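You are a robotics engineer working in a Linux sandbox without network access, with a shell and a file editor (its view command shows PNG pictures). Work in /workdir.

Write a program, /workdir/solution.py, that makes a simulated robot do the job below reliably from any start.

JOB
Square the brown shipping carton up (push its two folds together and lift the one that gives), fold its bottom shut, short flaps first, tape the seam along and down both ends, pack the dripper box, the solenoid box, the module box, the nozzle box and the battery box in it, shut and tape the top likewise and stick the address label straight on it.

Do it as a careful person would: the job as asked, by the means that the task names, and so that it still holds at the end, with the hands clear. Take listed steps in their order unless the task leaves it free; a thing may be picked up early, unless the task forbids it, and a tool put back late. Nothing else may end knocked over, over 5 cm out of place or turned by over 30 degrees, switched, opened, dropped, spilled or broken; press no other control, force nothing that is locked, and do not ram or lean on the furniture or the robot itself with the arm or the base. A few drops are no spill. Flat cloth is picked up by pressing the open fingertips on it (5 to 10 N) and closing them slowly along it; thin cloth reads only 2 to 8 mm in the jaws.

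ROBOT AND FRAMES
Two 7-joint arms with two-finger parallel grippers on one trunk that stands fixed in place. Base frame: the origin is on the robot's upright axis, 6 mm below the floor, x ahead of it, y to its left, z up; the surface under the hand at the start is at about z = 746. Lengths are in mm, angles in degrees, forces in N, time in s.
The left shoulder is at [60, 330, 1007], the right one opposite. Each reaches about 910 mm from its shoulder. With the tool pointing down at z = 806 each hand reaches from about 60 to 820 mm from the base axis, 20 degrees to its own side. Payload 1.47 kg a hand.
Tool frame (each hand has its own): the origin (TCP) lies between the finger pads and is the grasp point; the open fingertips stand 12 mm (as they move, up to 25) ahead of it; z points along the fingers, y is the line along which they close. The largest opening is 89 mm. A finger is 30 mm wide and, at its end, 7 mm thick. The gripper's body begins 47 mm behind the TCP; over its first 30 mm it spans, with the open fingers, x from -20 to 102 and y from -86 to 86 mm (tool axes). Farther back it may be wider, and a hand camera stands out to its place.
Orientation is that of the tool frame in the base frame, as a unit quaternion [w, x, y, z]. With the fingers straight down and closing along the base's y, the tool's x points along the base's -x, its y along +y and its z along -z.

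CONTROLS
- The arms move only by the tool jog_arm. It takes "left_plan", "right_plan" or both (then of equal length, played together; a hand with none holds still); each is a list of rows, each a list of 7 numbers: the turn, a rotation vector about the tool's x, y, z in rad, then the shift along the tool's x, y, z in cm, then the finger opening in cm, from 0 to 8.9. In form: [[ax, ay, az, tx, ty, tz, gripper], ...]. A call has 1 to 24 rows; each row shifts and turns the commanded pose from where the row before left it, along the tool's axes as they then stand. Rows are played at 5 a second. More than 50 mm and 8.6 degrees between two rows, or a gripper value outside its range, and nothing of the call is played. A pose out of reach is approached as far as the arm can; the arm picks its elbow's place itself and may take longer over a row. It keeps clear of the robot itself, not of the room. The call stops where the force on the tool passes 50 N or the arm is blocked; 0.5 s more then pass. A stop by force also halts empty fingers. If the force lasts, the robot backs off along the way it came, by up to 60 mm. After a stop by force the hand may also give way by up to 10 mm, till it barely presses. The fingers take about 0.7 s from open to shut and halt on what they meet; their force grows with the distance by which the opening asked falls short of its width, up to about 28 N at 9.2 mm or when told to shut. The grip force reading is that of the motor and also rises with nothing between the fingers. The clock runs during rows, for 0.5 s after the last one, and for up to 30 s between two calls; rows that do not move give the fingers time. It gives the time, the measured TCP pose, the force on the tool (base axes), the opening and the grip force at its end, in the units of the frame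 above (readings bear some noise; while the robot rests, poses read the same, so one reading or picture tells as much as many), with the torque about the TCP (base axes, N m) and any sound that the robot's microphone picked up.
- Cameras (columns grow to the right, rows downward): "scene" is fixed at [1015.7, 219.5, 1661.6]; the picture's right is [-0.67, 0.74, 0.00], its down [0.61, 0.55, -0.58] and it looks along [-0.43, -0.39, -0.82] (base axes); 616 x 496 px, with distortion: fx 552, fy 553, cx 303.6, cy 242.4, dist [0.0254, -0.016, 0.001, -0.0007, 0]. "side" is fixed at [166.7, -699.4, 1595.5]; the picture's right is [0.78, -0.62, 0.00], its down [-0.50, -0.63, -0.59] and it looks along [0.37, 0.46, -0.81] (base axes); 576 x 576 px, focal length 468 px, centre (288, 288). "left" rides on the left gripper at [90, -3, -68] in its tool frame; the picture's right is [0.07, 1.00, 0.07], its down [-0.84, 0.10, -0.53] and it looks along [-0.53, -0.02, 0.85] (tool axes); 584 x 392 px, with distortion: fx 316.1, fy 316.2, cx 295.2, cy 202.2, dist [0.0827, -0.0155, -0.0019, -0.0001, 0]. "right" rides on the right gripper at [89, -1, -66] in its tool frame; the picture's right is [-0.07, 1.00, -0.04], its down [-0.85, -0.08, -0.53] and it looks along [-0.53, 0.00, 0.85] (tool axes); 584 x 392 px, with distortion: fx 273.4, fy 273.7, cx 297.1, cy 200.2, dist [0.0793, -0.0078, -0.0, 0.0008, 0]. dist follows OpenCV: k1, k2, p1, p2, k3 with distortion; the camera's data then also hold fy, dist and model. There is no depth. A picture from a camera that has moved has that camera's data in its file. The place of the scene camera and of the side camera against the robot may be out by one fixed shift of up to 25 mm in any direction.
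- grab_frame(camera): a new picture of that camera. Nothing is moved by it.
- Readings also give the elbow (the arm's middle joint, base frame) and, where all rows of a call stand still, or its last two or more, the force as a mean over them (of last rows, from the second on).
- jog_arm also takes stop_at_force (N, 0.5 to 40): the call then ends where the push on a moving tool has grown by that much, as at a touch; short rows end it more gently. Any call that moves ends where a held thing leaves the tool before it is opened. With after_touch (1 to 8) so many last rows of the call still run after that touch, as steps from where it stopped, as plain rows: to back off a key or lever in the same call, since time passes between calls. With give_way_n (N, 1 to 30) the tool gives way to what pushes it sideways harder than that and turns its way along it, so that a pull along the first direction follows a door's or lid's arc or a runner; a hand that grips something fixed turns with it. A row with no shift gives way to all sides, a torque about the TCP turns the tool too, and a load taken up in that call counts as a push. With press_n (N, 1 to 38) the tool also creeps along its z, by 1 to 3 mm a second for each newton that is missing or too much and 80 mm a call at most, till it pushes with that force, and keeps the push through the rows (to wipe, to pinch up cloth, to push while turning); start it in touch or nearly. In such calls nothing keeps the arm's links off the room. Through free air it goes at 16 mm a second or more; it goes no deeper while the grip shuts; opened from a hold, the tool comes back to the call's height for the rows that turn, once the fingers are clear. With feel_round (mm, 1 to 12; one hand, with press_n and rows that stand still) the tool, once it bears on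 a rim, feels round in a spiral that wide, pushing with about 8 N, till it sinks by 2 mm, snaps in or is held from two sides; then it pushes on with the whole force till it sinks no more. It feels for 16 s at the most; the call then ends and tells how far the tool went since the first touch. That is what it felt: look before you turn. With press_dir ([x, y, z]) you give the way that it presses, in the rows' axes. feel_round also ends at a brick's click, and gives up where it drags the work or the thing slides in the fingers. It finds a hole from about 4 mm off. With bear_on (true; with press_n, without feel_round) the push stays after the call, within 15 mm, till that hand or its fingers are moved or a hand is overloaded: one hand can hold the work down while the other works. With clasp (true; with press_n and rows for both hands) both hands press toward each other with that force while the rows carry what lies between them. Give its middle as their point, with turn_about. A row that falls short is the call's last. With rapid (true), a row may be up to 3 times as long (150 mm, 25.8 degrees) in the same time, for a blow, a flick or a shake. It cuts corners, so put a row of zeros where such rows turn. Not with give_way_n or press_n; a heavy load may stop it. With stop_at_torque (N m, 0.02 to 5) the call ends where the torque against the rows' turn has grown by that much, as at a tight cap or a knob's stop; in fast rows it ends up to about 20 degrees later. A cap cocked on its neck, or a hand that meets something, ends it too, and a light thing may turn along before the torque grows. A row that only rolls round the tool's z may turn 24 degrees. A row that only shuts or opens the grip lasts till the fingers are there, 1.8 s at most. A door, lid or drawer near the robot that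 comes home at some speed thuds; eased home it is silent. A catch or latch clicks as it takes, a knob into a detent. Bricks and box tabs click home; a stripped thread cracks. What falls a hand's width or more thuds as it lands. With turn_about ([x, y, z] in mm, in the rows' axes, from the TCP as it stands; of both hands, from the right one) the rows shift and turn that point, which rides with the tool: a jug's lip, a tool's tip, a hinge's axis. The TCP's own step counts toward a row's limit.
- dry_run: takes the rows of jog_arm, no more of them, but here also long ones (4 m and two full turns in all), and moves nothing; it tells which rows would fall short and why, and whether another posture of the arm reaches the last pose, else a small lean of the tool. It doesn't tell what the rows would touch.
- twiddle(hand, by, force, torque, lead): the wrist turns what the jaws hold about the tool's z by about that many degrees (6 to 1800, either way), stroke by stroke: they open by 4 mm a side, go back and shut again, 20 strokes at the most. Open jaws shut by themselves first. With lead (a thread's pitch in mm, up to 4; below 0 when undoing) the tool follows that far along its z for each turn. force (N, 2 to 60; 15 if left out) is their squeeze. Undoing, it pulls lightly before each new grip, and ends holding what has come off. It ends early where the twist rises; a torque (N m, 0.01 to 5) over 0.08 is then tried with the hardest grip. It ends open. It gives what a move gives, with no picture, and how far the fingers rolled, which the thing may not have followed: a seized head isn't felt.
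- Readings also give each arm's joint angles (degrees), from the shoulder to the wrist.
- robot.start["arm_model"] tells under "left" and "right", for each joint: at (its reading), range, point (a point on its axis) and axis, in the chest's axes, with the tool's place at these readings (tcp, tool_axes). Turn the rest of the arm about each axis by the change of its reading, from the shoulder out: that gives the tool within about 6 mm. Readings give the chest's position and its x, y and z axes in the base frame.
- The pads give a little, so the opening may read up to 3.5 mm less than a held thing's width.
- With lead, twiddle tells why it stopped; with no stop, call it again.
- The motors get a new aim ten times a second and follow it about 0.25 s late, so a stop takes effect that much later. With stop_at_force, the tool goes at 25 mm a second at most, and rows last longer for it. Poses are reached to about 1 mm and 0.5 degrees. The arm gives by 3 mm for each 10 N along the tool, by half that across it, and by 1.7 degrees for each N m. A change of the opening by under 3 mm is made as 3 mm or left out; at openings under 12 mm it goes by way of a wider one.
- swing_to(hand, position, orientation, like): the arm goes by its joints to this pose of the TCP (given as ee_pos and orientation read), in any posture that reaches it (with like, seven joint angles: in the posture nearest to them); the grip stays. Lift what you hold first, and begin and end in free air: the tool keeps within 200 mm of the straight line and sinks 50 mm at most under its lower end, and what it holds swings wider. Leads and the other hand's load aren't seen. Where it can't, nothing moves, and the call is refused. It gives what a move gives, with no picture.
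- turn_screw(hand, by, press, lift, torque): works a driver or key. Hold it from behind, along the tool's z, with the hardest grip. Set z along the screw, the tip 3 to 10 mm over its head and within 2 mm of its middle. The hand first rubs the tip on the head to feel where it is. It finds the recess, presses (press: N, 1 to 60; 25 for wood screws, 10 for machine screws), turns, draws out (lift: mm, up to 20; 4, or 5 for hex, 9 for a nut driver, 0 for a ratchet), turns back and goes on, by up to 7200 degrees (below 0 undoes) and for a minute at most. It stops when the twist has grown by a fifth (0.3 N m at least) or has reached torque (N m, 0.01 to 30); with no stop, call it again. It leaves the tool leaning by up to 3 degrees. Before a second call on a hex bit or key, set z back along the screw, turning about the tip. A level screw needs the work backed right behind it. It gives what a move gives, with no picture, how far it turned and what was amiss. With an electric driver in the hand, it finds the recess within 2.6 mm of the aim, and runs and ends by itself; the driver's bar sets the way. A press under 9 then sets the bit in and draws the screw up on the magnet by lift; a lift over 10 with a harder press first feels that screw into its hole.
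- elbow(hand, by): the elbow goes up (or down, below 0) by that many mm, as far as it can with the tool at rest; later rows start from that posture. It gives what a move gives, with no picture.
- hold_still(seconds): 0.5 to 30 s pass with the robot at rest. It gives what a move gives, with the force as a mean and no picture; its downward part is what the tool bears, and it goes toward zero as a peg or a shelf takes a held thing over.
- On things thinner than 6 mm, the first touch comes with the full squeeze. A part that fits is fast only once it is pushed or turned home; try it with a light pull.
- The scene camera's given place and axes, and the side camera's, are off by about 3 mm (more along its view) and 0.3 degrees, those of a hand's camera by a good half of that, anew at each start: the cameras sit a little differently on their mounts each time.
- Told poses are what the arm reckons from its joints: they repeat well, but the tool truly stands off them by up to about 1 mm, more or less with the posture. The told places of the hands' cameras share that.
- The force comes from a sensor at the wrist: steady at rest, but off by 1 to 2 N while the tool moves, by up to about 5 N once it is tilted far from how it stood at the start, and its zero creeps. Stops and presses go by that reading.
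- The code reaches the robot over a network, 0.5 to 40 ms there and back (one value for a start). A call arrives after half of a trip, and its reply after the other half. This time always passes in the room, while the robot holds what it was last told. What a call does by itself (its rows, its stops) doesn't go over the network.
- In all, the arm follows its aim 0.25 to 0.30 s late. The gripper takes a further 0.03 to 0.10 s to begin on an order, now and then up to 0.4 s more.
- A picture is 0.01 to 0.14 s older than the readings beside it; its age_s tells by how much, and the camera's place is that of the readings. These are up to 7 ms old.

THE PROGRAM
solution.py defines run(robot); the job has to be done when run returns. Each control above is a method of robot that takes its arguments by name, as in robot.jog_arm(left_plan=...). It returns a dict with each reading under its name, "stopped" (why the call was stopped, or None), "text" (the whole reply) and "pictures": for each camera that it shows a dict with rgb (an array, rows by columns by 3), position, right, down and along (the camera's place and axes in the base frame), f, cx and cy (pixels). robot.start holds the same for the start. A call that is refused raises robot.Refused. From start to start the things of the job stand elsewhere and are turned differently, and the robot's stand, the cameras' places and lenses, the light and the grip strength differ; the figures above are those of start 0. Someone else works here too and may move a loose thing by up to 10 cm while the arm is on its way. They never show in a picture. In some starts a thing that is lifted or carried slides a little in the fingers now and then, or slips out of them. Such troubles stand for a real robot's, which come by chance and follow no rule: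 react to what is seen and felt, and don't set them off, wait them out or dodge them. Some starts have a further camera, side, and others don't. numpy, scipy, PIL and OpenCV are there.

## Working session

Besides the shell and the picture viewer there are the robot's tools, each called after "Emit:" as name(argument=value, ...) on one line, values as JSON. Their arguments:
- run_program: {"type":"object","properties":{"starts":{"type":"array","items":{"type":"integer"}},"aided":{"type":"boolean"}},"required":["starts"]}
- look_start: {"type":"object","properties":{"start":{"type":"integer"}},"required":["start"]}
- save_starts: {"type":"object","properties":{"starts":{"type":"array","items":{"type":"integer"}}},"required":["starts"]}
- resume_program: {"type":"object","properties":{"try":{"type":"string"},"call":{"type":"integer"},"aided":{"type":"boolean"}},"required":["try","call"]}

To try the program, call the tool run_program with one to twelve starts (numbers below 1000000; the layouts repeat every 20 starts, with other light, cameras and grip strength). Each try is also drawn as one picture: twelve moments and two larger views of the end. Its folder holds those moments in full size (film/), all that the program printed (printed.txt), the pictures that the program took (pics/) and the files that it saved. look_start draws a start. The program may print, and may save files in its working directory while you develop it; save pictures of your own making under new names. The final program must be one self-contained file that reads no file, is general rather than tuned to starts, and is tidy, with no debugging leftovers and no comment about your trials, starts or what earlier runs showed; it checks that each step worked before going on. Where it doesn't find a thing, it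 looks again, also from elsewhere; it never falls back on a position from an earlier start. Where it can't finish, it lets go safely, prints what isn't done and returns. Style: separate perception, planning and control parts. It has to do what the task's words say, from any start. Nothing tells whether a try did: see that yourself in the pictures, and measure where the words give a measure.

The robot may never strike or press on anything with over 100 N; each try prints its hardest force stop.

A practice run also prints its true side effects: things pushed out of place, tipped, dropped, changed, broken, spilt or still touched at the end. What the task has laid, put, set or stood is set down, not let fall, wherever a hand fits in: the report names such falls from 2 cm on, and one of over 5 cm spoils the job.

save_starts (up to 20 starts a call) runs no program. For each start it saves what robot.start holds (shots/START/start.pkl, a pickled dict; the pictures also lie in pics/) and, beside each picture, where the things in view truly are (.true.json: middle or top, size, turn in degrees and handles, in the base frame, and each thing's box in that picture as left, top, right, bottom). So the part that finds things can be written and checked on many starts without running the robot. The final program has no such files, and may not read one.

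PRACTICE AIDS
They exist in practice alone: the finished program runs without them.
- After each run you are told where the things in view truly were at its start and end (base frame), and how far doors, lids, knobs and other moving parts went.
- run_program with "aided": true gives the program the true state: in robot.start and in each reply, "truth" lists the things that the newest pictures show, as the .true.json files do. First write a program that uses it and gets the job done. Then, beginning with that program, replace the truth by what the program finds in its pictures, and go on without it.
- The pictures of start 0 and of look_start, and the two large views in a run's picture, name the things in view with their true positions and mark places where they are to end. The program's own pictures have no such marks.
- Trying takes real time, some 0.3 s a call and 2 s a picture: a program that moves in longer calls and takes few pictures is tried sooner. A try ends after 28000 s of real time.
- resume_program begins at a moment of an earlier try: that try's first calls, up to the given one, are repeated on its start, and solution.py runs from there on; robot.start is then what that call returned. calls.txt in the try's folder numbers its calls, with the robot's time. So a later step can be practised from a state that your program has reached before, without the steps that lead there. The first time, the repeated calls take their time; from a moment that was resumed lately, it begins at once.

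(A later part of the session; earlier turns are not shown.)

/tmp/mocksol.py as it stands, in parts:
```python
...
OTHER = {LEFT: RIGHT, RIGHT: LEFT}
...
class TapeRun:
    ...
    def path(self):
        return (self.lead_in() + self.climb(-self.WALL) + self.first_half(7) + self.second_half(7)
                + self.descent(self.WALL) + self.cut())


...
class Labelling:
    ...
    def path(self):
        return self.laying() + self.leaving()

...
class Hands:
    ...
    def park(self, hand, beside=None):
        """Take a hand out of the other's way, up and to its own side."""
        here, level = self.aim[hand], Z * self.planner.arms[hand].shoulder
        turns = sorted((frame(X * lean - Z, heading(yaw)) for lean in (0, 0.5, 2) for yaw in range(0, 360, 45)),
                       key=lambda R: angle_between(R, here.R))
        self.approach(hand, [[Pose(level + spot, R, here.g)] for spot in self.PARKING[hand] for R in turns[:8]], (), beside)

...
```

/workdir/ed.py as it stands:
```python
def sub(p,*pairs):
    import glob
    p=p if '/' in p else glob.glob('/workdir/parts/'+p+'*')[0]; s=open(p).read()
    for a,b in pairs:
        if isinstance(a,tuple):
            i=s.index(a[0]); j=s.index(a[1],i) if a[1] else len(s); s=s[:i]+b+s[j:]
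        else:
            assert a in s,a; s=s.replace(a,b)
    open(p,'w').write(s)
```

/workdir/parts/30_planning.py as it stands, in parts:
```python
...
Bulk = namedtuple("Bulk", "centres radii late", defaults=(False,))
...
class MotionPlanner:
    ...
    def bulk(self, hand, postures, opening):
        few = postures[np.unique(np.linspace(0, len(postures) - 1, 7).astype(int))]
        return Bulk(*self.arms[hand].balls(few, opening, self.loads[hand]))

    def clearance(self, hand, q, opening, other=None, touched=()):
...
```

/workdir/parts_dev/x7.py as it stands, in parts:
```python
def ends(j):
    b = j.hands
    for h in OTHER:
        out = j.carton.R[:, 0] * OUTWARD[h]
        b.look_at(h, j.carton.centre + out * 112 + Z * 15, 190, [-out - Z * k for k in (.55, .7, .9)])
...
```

```bash
cd /workdir && python3 - <<'EOF'
from ed import sub
sub('30',("if ends[1] < min(12, self.clearance(hand, goal, opening)):","if ends[1] < min(12, self.clearance(hand, goal, opening) - 1):"))
EOF
N=3 ./mk 1 9 10 17 2>&1 | cut -c1-200; cat mock.py | head -70
```

```text
--- 1 == #184 cpu20 pack the solenoid box  room to square 26 ([460, -286], -102) 1s; S  17 ([420, -225], -80) 1s; U 16 ([450, -255], -80) 9s; l-64,51; r-62,-37;
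#186 NOWAY right reach lift_box 1 now [-100.   26.  147.  114.  -37.   98.  141.] 166.0
why right 10 [ 66.  37. -10.  81.   7.  63. -98.] self 146 {'other': (10, 0, 10, 0, 21)} slack 72 J 2 jump 4 bend 81 lost 0 / 5
EXC pack:2235 > <lambda>:2491 > bring_in:2225 > take_box:2217 > lift_box:2193 > reach:1739 > _approach:2411 > approach:1723 NoWay('the right arm finds no clear way') #186
--- 9 == #248 cpu20 fold the top shut  S  22 ([465, -210], -80) 2s; U 19 ([495, -210], -85) 3s; l-60,49; l34,49; way to take th 8 [] 0s; room for the m 8 [] 0s; r31,-27; way to take th 5 [] 0s; room f
#258 NOWAY right present_gun <lambda> 1 now [   7.   -4.  -42.  141.  138.    2. -144.] 76.0
why right -3 [  28.  -39.  -38.  145.  -35.   25. -173.] self 79 {'other': (-3, 29, 10, 0, 3)} slack 2 J 7 jump 12 bend 92 lost 0 / 43
EXC tape:2187 > <lambda>:2491 > lay_tape:2159 > <lambda>:2491 > present_gun:2139 > _approach:2411 > approach:1723 NoWay('the right arm finds no clear way') #258
--- 10 == #183 cpu14 pack the module box  room to square 19 ([528, -119], -86) 1s; S  18 ([525, -165], -80) 1s; U 17 ([525, -135], -85) 3s; l-63,51; l-61,-26; l59,53;
#185 NOWAY right reach lift_box 1 now [  93.   57. -144.  135.   53.   83.   28.] 16.0
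why right 15 [ 67.  52. -24.  57.  20.  75. 102.] self 154 {'other': (15, 0, 10, 0, 15)} slack 60 J 2 jump 4 bend 57 lost 0 / 5
EXC pack:2235 > <lambda>:2491 > bring_in:2225 > take_box:2217 > lift_box:2193 > reach:1739 > _approach:2411 > approach:1723 NoWay('the right arm finds no clear way') #185
--- 17 == #141 cpu33 pack the dripper box  S  18 ([480, -210], -80) 1s; U 16 ([420, -255], -85) 26s; l-61,50;
#143 NOWAY right reach lift_box 1 now [ 56. -42. -50. 114. -31.  95. -78.] 166.0
why right 19 [45. 26. 17. 96. -8. 60. 49.] self 142 {'other': (19, 0, 10, 0, 19)} slack 80 J 4 jump 4 bend 96 lost 0 / 5
EXC pack:2235 > <lambda>:2491 > bring_in:2225 > take_box:2217 > lift_box:2193 > reach:1739 > _approach:2411 > approach:1723 NoWay('the right arm finds no clear way') #143
"""Kinematic mock of the robot: python3 mock.py [start] -- runs solution.py without physics."""
import sys, os, pickle, runpy, json, glob, numpy as np
os.makedirs('/tmp/mock', exist_ok=True)
G = runpy.run_path('/tmp/mocksol.py'); G = G['run'].__globals__
Rotation = G['Rotation']; G['MOCK'] = True
class Refused(Exception): pass
class Robot:
    Refused = Refused; mock = 1
    def __init__(s, k):
        s.s0 = pickle.load(open(f'/workdir/shots/{k}/start.pkl', 'rb')); s.start = dict(s.s0)
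        name, n = G['RESUME']; s.t = 0
        if name:
            rec = None
            while rec is None:
                f = open(f'/workdir/runs/{name}/st2.pkl', 'rb'); parent = pickle.load(f)
                try:
                    while True:
                        x = pickle.load(f)
                        if x[0] == n: rec = x[1]
                except EOFError: pass
                name = parent[0]
            s.start = dict(rec[6]); s.t = s.start['clock']
        else:
            s.start['truth'] = [t for f in glob.glob(f'/workdir/shots/{k}/pics/*.true.json') for t in (lambda j: j if isinstance(j, list) else j['things'])(json.load(open(f)))]
        s.arms = G['MotionPlanner'](s.s0).arms
        s.q = {h: np.array(s.start[h + '_joint angles'], float) for h in s.arms}
        s.g = {h: s.start[h + '_width'] for h in s.arms}
        s.cmd = {}
        for h in s.arms:
            w, x, y, z = s.start[h + '_orientation']; s.cmd[h] = (np.array(s.start[h + '_ee_pos'], float), Rotation.from_quat([x, y, z, w]).as_matrix())
    def reply(s, **k):
        r = dict(clock=s.t, stopped=None)
        for h in s.arms:
            x, y, z, w = Rotation.from_matrix(s.cmd[h][1]).as_quat()
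            r.update({h + '_ee_pos': s.cmd[h][0].tolist(), h + '_orientation': [w, x, y, z], h + '_wrist_force': [0, 0, 0], h + '_torque': [0, 0, 0], h + '_width': s.g[h], h + '_grip_force': 0, h + '_joint angles': s.q[h].tolist()})
        r.update(k); return r
    def jog_arm(s, **a):
        out = {}
        for h in s.arms:
            rows = a.get(h + '_plan', []); assert len(rows) <= 24
            for row in rows:
                assert np.linalg.norm(row[:3]) < .1501 and np.linalg.norm(row[3:6]) < 5.001 and 0 <= row[6] <= 8.9, row
                p, R = s.cmd[h]; s.cmd[h] = (p + R @ row[3:6] * 10, R @ Rotation.from_rotvec(row[:3]).as_matrix()); s.g[h] = row[6] * 10
                q, ok = s.arms[h].converge(s.q[h][None], G['Pose'](*s.cmd[h], 0), 8); s.q[h] = q[0]
                if not ok[0]: out = {h + ' hand out of reach': 1}; break
        s.t += .5 + .2 * max(len(a.get(h + '_plan', [])) for h in s.arms)
        if 'stop_at_force' in a and sys._getframe(4).f_code.co_name in ('set_down', 'feel_level') and min(s.cmd[h][0][2] for h in s.arms) < 820: out['stopped'] = 'as much as was asked'
        return s.reply(**out)
    def swing_to(s, hand, position, orientation, like):
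        w, x, y, z = orientation; s.cmd[hand] = (np.array(position), Rotation.from_quat([x, y, z, w]).as_matrix()); s.q[hand] = np.array(like); s.t += 3
        return s.reply()
    def hold_still(s, seconds): s.t += seconds; return s.reply()
    def grab_frame(s, camera): return {'pictures': {camera: s.s0['pictures'][camera]}}
r = Robot(int(sys.argv[1]) if len(sys.argv) > 1 else 36)
os.chdir('/tmp/mock'); G['run'](r)
```

```bash
cd /workdir && python3 - <<'EOF'
from ed import sub
sub('30',(('Bulk = namedtuple("Bulk"','class MotionPlanner'),'''class Bulk(namedtuple("Bulk", "centres radii late", defaults=(False,))):
    """The balls of an arm in one or more postures; if `late`, they count only at the end of a path."""

    def padded(self, by):
        return self._replace(radii=self.radii + by)


'''),("trail[::3]","trail"))
sub('50',("other._replace(radii=other.radii + 20)","other.padded(20)"),
("self.park(OTHER[hand], next(filter(None, bulks), None))","self.park(OTHER[hand], next((bulk.padded(30) for bulk in bulks if bulk), None))"))
EOF
N=3 ./mk 1 9 10 17 2>&1 | cut -c1-250
```

```text
--- 1 == #325 cpu28 stick the label on  room to square 26 ([460, -286], -102) 1s; S  17 ([420, -225], -80) 1s; U 16 ([450, -255], -80) 9s; l-64,51; r-62,-37; r59,-53; r57,22; r54,23;
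--- 9 == #324 cpu42 stick the label on  S  22 ([465, -210], -80) 2s; U 15 ([435, -255], -80) 22s; l-60,49; l34,49; way to take th 8 [] 1s; room for the m 8 [] 0s; l31,-27; way to take th 5 [] 0s; room for the n 5 [] 0s; r-60,-41; way to take th 3 [] 
--- 10 == #306 cpu20 stick the label on  room to square 19 ([528, -119], -86) 1s; S  18 ([525, -165], -80) 1s; U 17 ([525, -135], -85) 3s; l-63,51; l-61,-26; l59,53; r56,-22; way to take th 4 [] 0s; room for the b 4 [] 0s; l38,-24;
--- 17 == #300 cpu40 stick the label on  S  18 ([480, -210], -80) 1s; U 16 ([420, -255], -85) 26s; l-61,50; r-64,-37; room for the m 14 [] 0s; r62,52; r22,-42; r22,-43;
```

```bash
cd /workdir && ls && wc -l parts/*.py && cat b && cat mk
```

```text
__pycache__
b
ed.py
hist.py
lib.py
m
mk
mkscenes.py
mkscenes2.py
mock.py
mont.py
ortho.py
ov.py
p
parts
parts_dev
pics
plan_view.py
recs.py
runs
scenes
shots
solution.py
src
st.py
start0
t_arm.py
t_carton.py
t_held.py
t_survey.py
tr
tr.py
v
   231 parts/10_geometry.py
   101 parts/20_perception.py
   213 parts/22_things.py
   131 parts/24_carton.py
   233 parts/30_planning.py
   405 parts/40_moves.py
   205 parts/45_scene.py
   248 parts/50_control.py
   160 parts/55_lookout.py
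   358 parts/60_job.py
    15 parts/70_run.py
  2300 total
#!/bin/bash
# [UNTIL=word] ./b "devfile ..." [try call]...   (several pairs: the one that matches robot.start is taken)
D=$1; shift; L=""; while [ $# -gt 1 ]; do L="$L('$1', $2), "; shift 2; done
( cat parts/*.py; echo "RESUMES = [$L]; RESUME = ('', 0); UNTIL = '$UNTIL'"; cat parts_dev/dev.py parts_dev/main.py; for f in $D; do cat parts_dev/$f.py; done ) > solution.py; python3 -m py_compile solution.py
#!/bin/bash
# mk k... : mock scenes, brief
./b mockjob; cp solution.py /tmp/mocksol.py
for k in "$@"; do ( OMP_NUM_THREADS=1 OPENBLAS_NUM_THREADS=1 python3 mock.py $k > /tmp/mk$k.txt 2>&1 ) & [ $(jobs -r | wc -l) -ge 2 ] && wait -n; done; wait
for k in "$@"; do echo "--- $k $(grep '^==' /tmp/mk$k.txt | tail -1) $(grep '^  chose' /tmp/mk$k.txt | sed 's/  chose//; s/place to work/S/; s/room to turn t/U/; s/\.0//g' | tr '\n' ';')"; grep -q 'label on' /tmp/mk$k.txt || grep -v '^  \|^Trace\|^==\|^$\| end, real' /tmp/mk$k.txt | tail -${N:-3} | cut -c1-240; done
```

```bash
cd /workdir && cat parts/70_run.py && cat parts_dev/main.py
```

```text
def run(robot):
    job = Job(Hands(robot))
    steps = job.steps()
    for index, (_, step) in enumerate(steps):
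        try:
            step()
        except (Failed, robot.Refused) as trouble:
            job.let_go()
            print(f"gave up: {trouble}")
            print("not done: " + "; ".join(name for name, _ in steps[index:]))
            return
    job.clear_hands()
    print("the carton is packed, taped and labelled")
def start_job(b):
    j = Job(b); j.done = []
    if b.jobstate: j.__dict__.update(b.jobstate[0]); j.scene.__dict__.update(b.jobstate[1])
    b.job = j; return j
def main(b):
    j = start_job(b)
    for name, step in j.steps():
        if name in j.done: continue
        try: step()
        except Failed:
            print('EXC', ' > '.join(f'{f.name}:{f.lineno}' for f in traceback.extract_tb(sys.exc_info()[2])[1:]), repr(sys.exc_info()[1])[:300], f'#{b.n}')
            if not MOCK: j.let_go()
            return
        j.done.append(name); print(f"== #{b.n} cpu{time.process_time():.0f} {name}" if MOCK else f"#{b.n} {name.replace(' the', '')[:10]};", end='\n' if MOCK else ' ')
        if UNTIL and UNTIL in name: return
    j.clear_hands()
_chosen = chosen
def chosen(rated, wanted, enough=14):
    t = time.process_time(); m, c = first_good(rated, enough); bl = [x for x in ([c] if isinstance(c, Block) else c or []) if isinstance(x, Block)]
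    if m < enough or bl or 'hold' in wanted: print('  chose', wanted[:14], round(m), bl and (bl[-1].centre[:2].round().tolist(), round(bl[-1].yaw)), f'{time.process_time() - t:.0f}s')
    return _chosen([(m, c)], wanted)
_fc = fit_carton
def fit_carton(view, state, guess):
    r = _fc(view, state, guess); d = r and ((r[0].centre - guess.centre) @ guess.R)[:2]
    if not r or min(fit_carton.q) < .75 or norm(d) > 4 or abs(r[1]) > 2: print('  fit', state, np.round(fit_carton.q, 2).tolist(), d, r and np.array([r[0].yaw - guess.yaw, r[1]]))
    return r
_fg = gun_offset
def gun_offset(view, gun):
    r = _fg(view, gun)
    if norm(r) > 5: print('  gun', r)
    return r
_bl = box_lies_at
def box_lies_at(view, name, box):
    r = _bl(view, name, box); q = box_lies_at.r
    if not r or norm(q[1]) > 4: print('  close', name, round(q[0]), q[1][:2], round(q[2]))
    return r
_un = Hands.unload; _ld = Hands.load
def _inhand(s, hand, name):
    t = s.T.get({'gun': 'red tape gun', 'label': 'address label'}.get(name, name + ' box'))
    return t and name in BOX_SIZES and [(vec(*t['centre']) - s.pose(hand).p) @ s.pose(hand).R]
def _load(s, hand, name, balls): _ld(s, hand, name, balls); s.S['in'] = _inhand(s, hand, name)
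def _unload(s, hand):
    a, c = s.S.get('in'), _inhand(s, hand, s.loads[hand].name)
    if a and c and norm(a[0] - c[0]) > 3 and not MOCK: print(f'  #{s.n} slid', c[0] - a[0])
    _un(s, hand)
Hands.load, Hands.unload = _load, _unload
```

```bash
cd /workdir && ./b "" && echo built && cat parts_dev/dev.py
```

```text
built
import pickle, glob, time, os, sys, traceback
np.set_printoptions(precision=1, suppress=True, linewidth=200)
_Hands = Hands; MOCK = 'mock' in sys.argv[0]
def _short(n): return n.replace('brown shipping carton ', '').replace('brown shipping ', '')
def _enc(o):
    if isinstance(o, tuple) and hasattr(o, '_fields'): return ('__nt', type(o).__name__, [_enc(x) for x in o])
    if isinstance(o, dict): return {k: _enc(v) for k, v in o.items()}
    if isinstance(o, list): return [_enc(v) for v in o]
    if isinstance(o, tuple): return tuple(_enc(v) for v in o)
    if type(o).__name__ in globals() and hasattr(o, '__dict__') and not isinstance(o, type): return ('__ob', type(o).__name__, _enc(o.__dict__))
    return o
def _dec(o):
    if isinstance(o, tuple) and len(o) == 3 and isinstance(o[0], str) and o[0] == '__nt': return globals()[o[1]](*[_dec(x) for x in o[2]])
    if isinstance(o, tuple) and len(o) == 3 and isinstance(o[0], str) and o[0] == '__ob':
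        x = object.__new__(globals()[o[1]]); x.__dict__.update(_dec(o[2])); return x
    if isinstance(o, dict): return {k: _dec(v) for k, v in o.items()}
    if isinstance(o, list): return [_dec(v) for v in o]
    if isinstance(o, tuple): return tuple(_dec(v) for v in o)
    return o
def _who():
    f = sys._getframe(2); last = ''
    while f and type(f.f_locals.get('self', f.f_locals.get('s'))).__name__ not in ('Job', 'Lookout'): last = f.f_code.co_name; f = f.f_back
    return f'{f.f_code.co_name}.{last}' if f else last
class Hands(_Hands):
    verbose = False
    def __init__(s, robot):
        s.T = {}; s.n = 0; s.S = {}; s.seen = []; s.t0 = time.time(); s.robot = robot; s.reading = robot.start; s.job = None; s.jobstate = None
        s.trace = open('trace.txt', 'w'); s.stf = open('st2.pkl', 'wb')
        if robot.start.get('clock', 1) == 0 and 'arm_model' in robot.start:
            _Hands.__init__(s, robot); s.start0 = {k: robot.start[k] for k in ('arm_model', 'chest position')}
        else:
            global RESUME
            def record(name, n):
                rec = None
                while rec is None:
                    f = open(f'/workdir/runs/{name}/st2.pkl', 'rb'); parent = pickle.load(f)
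                    try:
                        while True:
                            x = pickle.load(f)
                            if x[0] == n: rec = x[1]
                    except EOFError: pass
                    if rec is None: name = parent[0]
                return rec
            RESUME = min(RESUMES, key=lambda r: sum(norm(vec(*record(*r)[6][h + '_ee_pos']) - robot.start[h + '_ee_pos']) for h in OTHER)) if len(RESUMES) > 1 else RESUMES[0]
            rec = record(*RESUME); n = RESUME[1]
            s.n = n; s.aim, s.T, s.S, s.start0, ob, lo, s.reading, s.jobstate = _dec(rec)
            s.planner = MotionPlanner(s.start0); s.planner.obstacles = ob; s.planner.loads = lo; s.loads = s.S.get('loads', {})
        pickle.dump(RESUME, s.stf)
        s.note(robot.start)
    def save(s):
        s.S['loads'] = s.loads
        js = None if s.job is None else [{k: v for k, v in o.__dict__.items() if k not in ('hands', 'planner', 'obstacles', 'scene', 'lookout')} for o in (s.job, s.job.scene)]
        pickle.dump((s.n, _enc((s.aim, s.T, s.S, s.start0, s.planner.obstacles, s.planner.loads, {k: v for k, v in s.reading.items() if k not in ('pictures', 'truth', 'text', 'arm_model')}, js))), s.stf); s.stf.flush()
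    def note(s, r):
        for t in r.get('truth', []): s.T[_short(t['name'])] = t
        s.seen = [_short(t['name']) for t in r.get('truth', [])]
    def call(s, control, **a):
        s.save()
        try: r = _Hands.call(s, control, **a)
        except s.robot.Refused as e:
            s.n += 1; print(f'#{s.n} REFUSED', control, str(e)[:200]); raise
        s.n += 1; s.note(r)
        if control == 'grab_frame':
            tag = [f.name for f in traceback.extract_stack() if f.filename.endswith('solution.py')]
            if not MOCK: pickle.dump((r['pictures'][a['camera']], _enc({h: s.pose(h) for h in OTHER}), r.get('truth'), np.packbits(s.view(r['pictures'][a['camera']]).free > .5), tag), open(f"p{s.n:04d}_{a['camera']}.pkl", 'wb'))
            print(f'#{s.n} pic', a['camera'], file=s.trace, flush=True)
        elif 'left_ee_pos' in r:
            extra = {k: v for k, v in r.items() if not (k.startswith(('left_', 'right_', 'chest', 'stopped in')) or 'joints allow' in k or 'so far' in k or k in ('text', 'clock', 'truth', 'pictures', 'arm_model')) and v is not None}
            if 'as much as was asked' in str(extra.get('stopped')): extra['stopped'] = 'touch'
            hs = [h for h in OTHER if h + '_plan' in a or a.get('hand') == h]
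            print(f"#{s.n} t{r['clock']:.0f} {control[:5]} {_who()}", s.state(hs), extra or '', file=s.trace, flush=True)
            if extra and extra != {'stopped': 'touch'} and set(str(extra.get('heard', 'x')).split(', ')) != {'rip'} and control != 'hold_still' and not all('mean' in k for k in extra): print(f'#{s.n}', str(extra)[:250])
            if control == 'swing_to':
                e = np.abs(s.joints(a['hand']) - a['like']).max()
                if e > 14: print(f'#{s.n} swing posture off by {e:.0f}')
        return r
    def state(s, hs):
        return ' '.join(f"| {h[0]} {s.pose(h).p} F{s.force(h)} w{s.width(h)}" for h in hs)
    def say(s, tag, *hs): print(f'#{s.n} {tag}', s.state(hs))
    def ct(s, tag='', only=''):
        c = s.T.get('carton', {})
        print(f'#{s.n} {tag}  carton', c.get('centre'), c.get('yaw'), c.get('tilt'), ' '.join(f"{''.join(w[0] for w in n.split())}={s.T[n]['now']:.0f}" for n in sorted(s.seen) if 'now' in s.T[n] and (abs(s.T[n]['now']) > 1.5) and n not in ('back wall',)))
    def cframe(s):
        s.look('scene'); s.look('side')
        l, r, f = [vec(*s.T[n]['centre']) for n in ('left wall', 'right wall', 'carton')]
        c = (l + r) / 2; u = unit(r - l); n = unit(c - f - u * ((c - f) @ u)); s.ct()
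        return c, u, n
def run(robot):
    b = Hands(robot)
    try: main(b)
    except Exception: print('EXC', ' > '.join(f'{f.name}:{f.lineno}' for f in traceback.extract_tb(sys.exc_info()[2])[2:]), repr(sys.exc_info()[1])[:300])
    b.save(); print(f'#{b.n} end, real {time.time() - b.t0:.0f}s cpu {time.process_time():.0f}s')
def handgap(b):
    (c,r),(d,s)=b.bulk(LEFT),b.bulk(RIGHT)
    return round((np.linalg.norm(c[0][:,None]-d[0],axis=-1)-r[:,None]-s).min())
def why(P,hand,path,touched=(),other=None,top=2):
    arm=P.arms[hand]; st=arm.postures(path[0],np.zeros(7)); rows=P.rows(path)
    if not len(st): print('why: first pose unreachable',path[0].p); return
    sc,tr=P.rate(hand,st,rows,other,touched)
    for i in np.argsort(-sc)[:top]:
        q=tr[i]; c,r=arm.balls(q,rows[-1].g,P.loads[hand]); o={}
        for n,bl in P.obstacles.items():
            k=11 if n in touched else None; g=bl.distance(c[:,:k])-r[:k]
            if g.min()<15: o[n]=(round(g.min()),)+tuple(int(x) for x in np.unravel_index(g.argmin(),g.shape))
        if other is not None:
            g=np.linalg.norm(c[:,:,None,None]-other[0],axis=-1)-r[:,None,None]-other[1]
            if OTHER[hand] in touched: g[:,11:,:,11:]=999
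            o['other']=(round(g.min()),)+tuple(int(x) for x in np.unravel_index(g.argmin(),g.shape))
        sl=np.minimum(q-arm.limits[:,0],arm.limits[:,1]-q); err=np.linalg.norm(arm.forward(q)[0]-[x.p for x in rows],axis=1)
        print('why',hand,round(sc[i]),q[0].round(),'self',round(arm.self_clearance(c,r).min()),o,'slack',round(sl.min()),'J',sl.min(0).argmin()+1,'jump',round(np.abs(np.diff(q,axis=0)).max(initial=0)),'bend',round(q[:,3].min()),'lost',int((err>3).argmax()),'/',len(rows))
_ap=_Hands.approach
def _approach(s,hand,paths,touched=(),beside=None):
    try: return _ap(s,hand,paths,touched,beside)
    except NoWay as e:
        if sys._getframe(1).f_code.co_name == 'reach' and sys.exc_info()[1].__context__ is None: raise
        print(f'#{s.n} NOWAY',hand,sys._getframe(1).f_code.co_name,sys._getframe(2).f_code.co_name,len(paths),'now',s.joints(hand).round(),s.planner.clearance(hand,s.joints(hand),s.width(hand),s.bulk(OTHER[hand])).round())
        if paths: why(s.planner,hand,paths[0],touched,beside or s.bulk(OTHER[hand]),1)
        raise
Hands.approach=_approach
_ab=_Hands.approach_both
def _approach_both(s,paths,touched=()):
    try: return _ab(s,paths,touched)
    except NoWay:
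        for h in paths: why(s.planner,h,paths[h],touched,None,1)
        raise
Hands.approach_both=_approach_both
```

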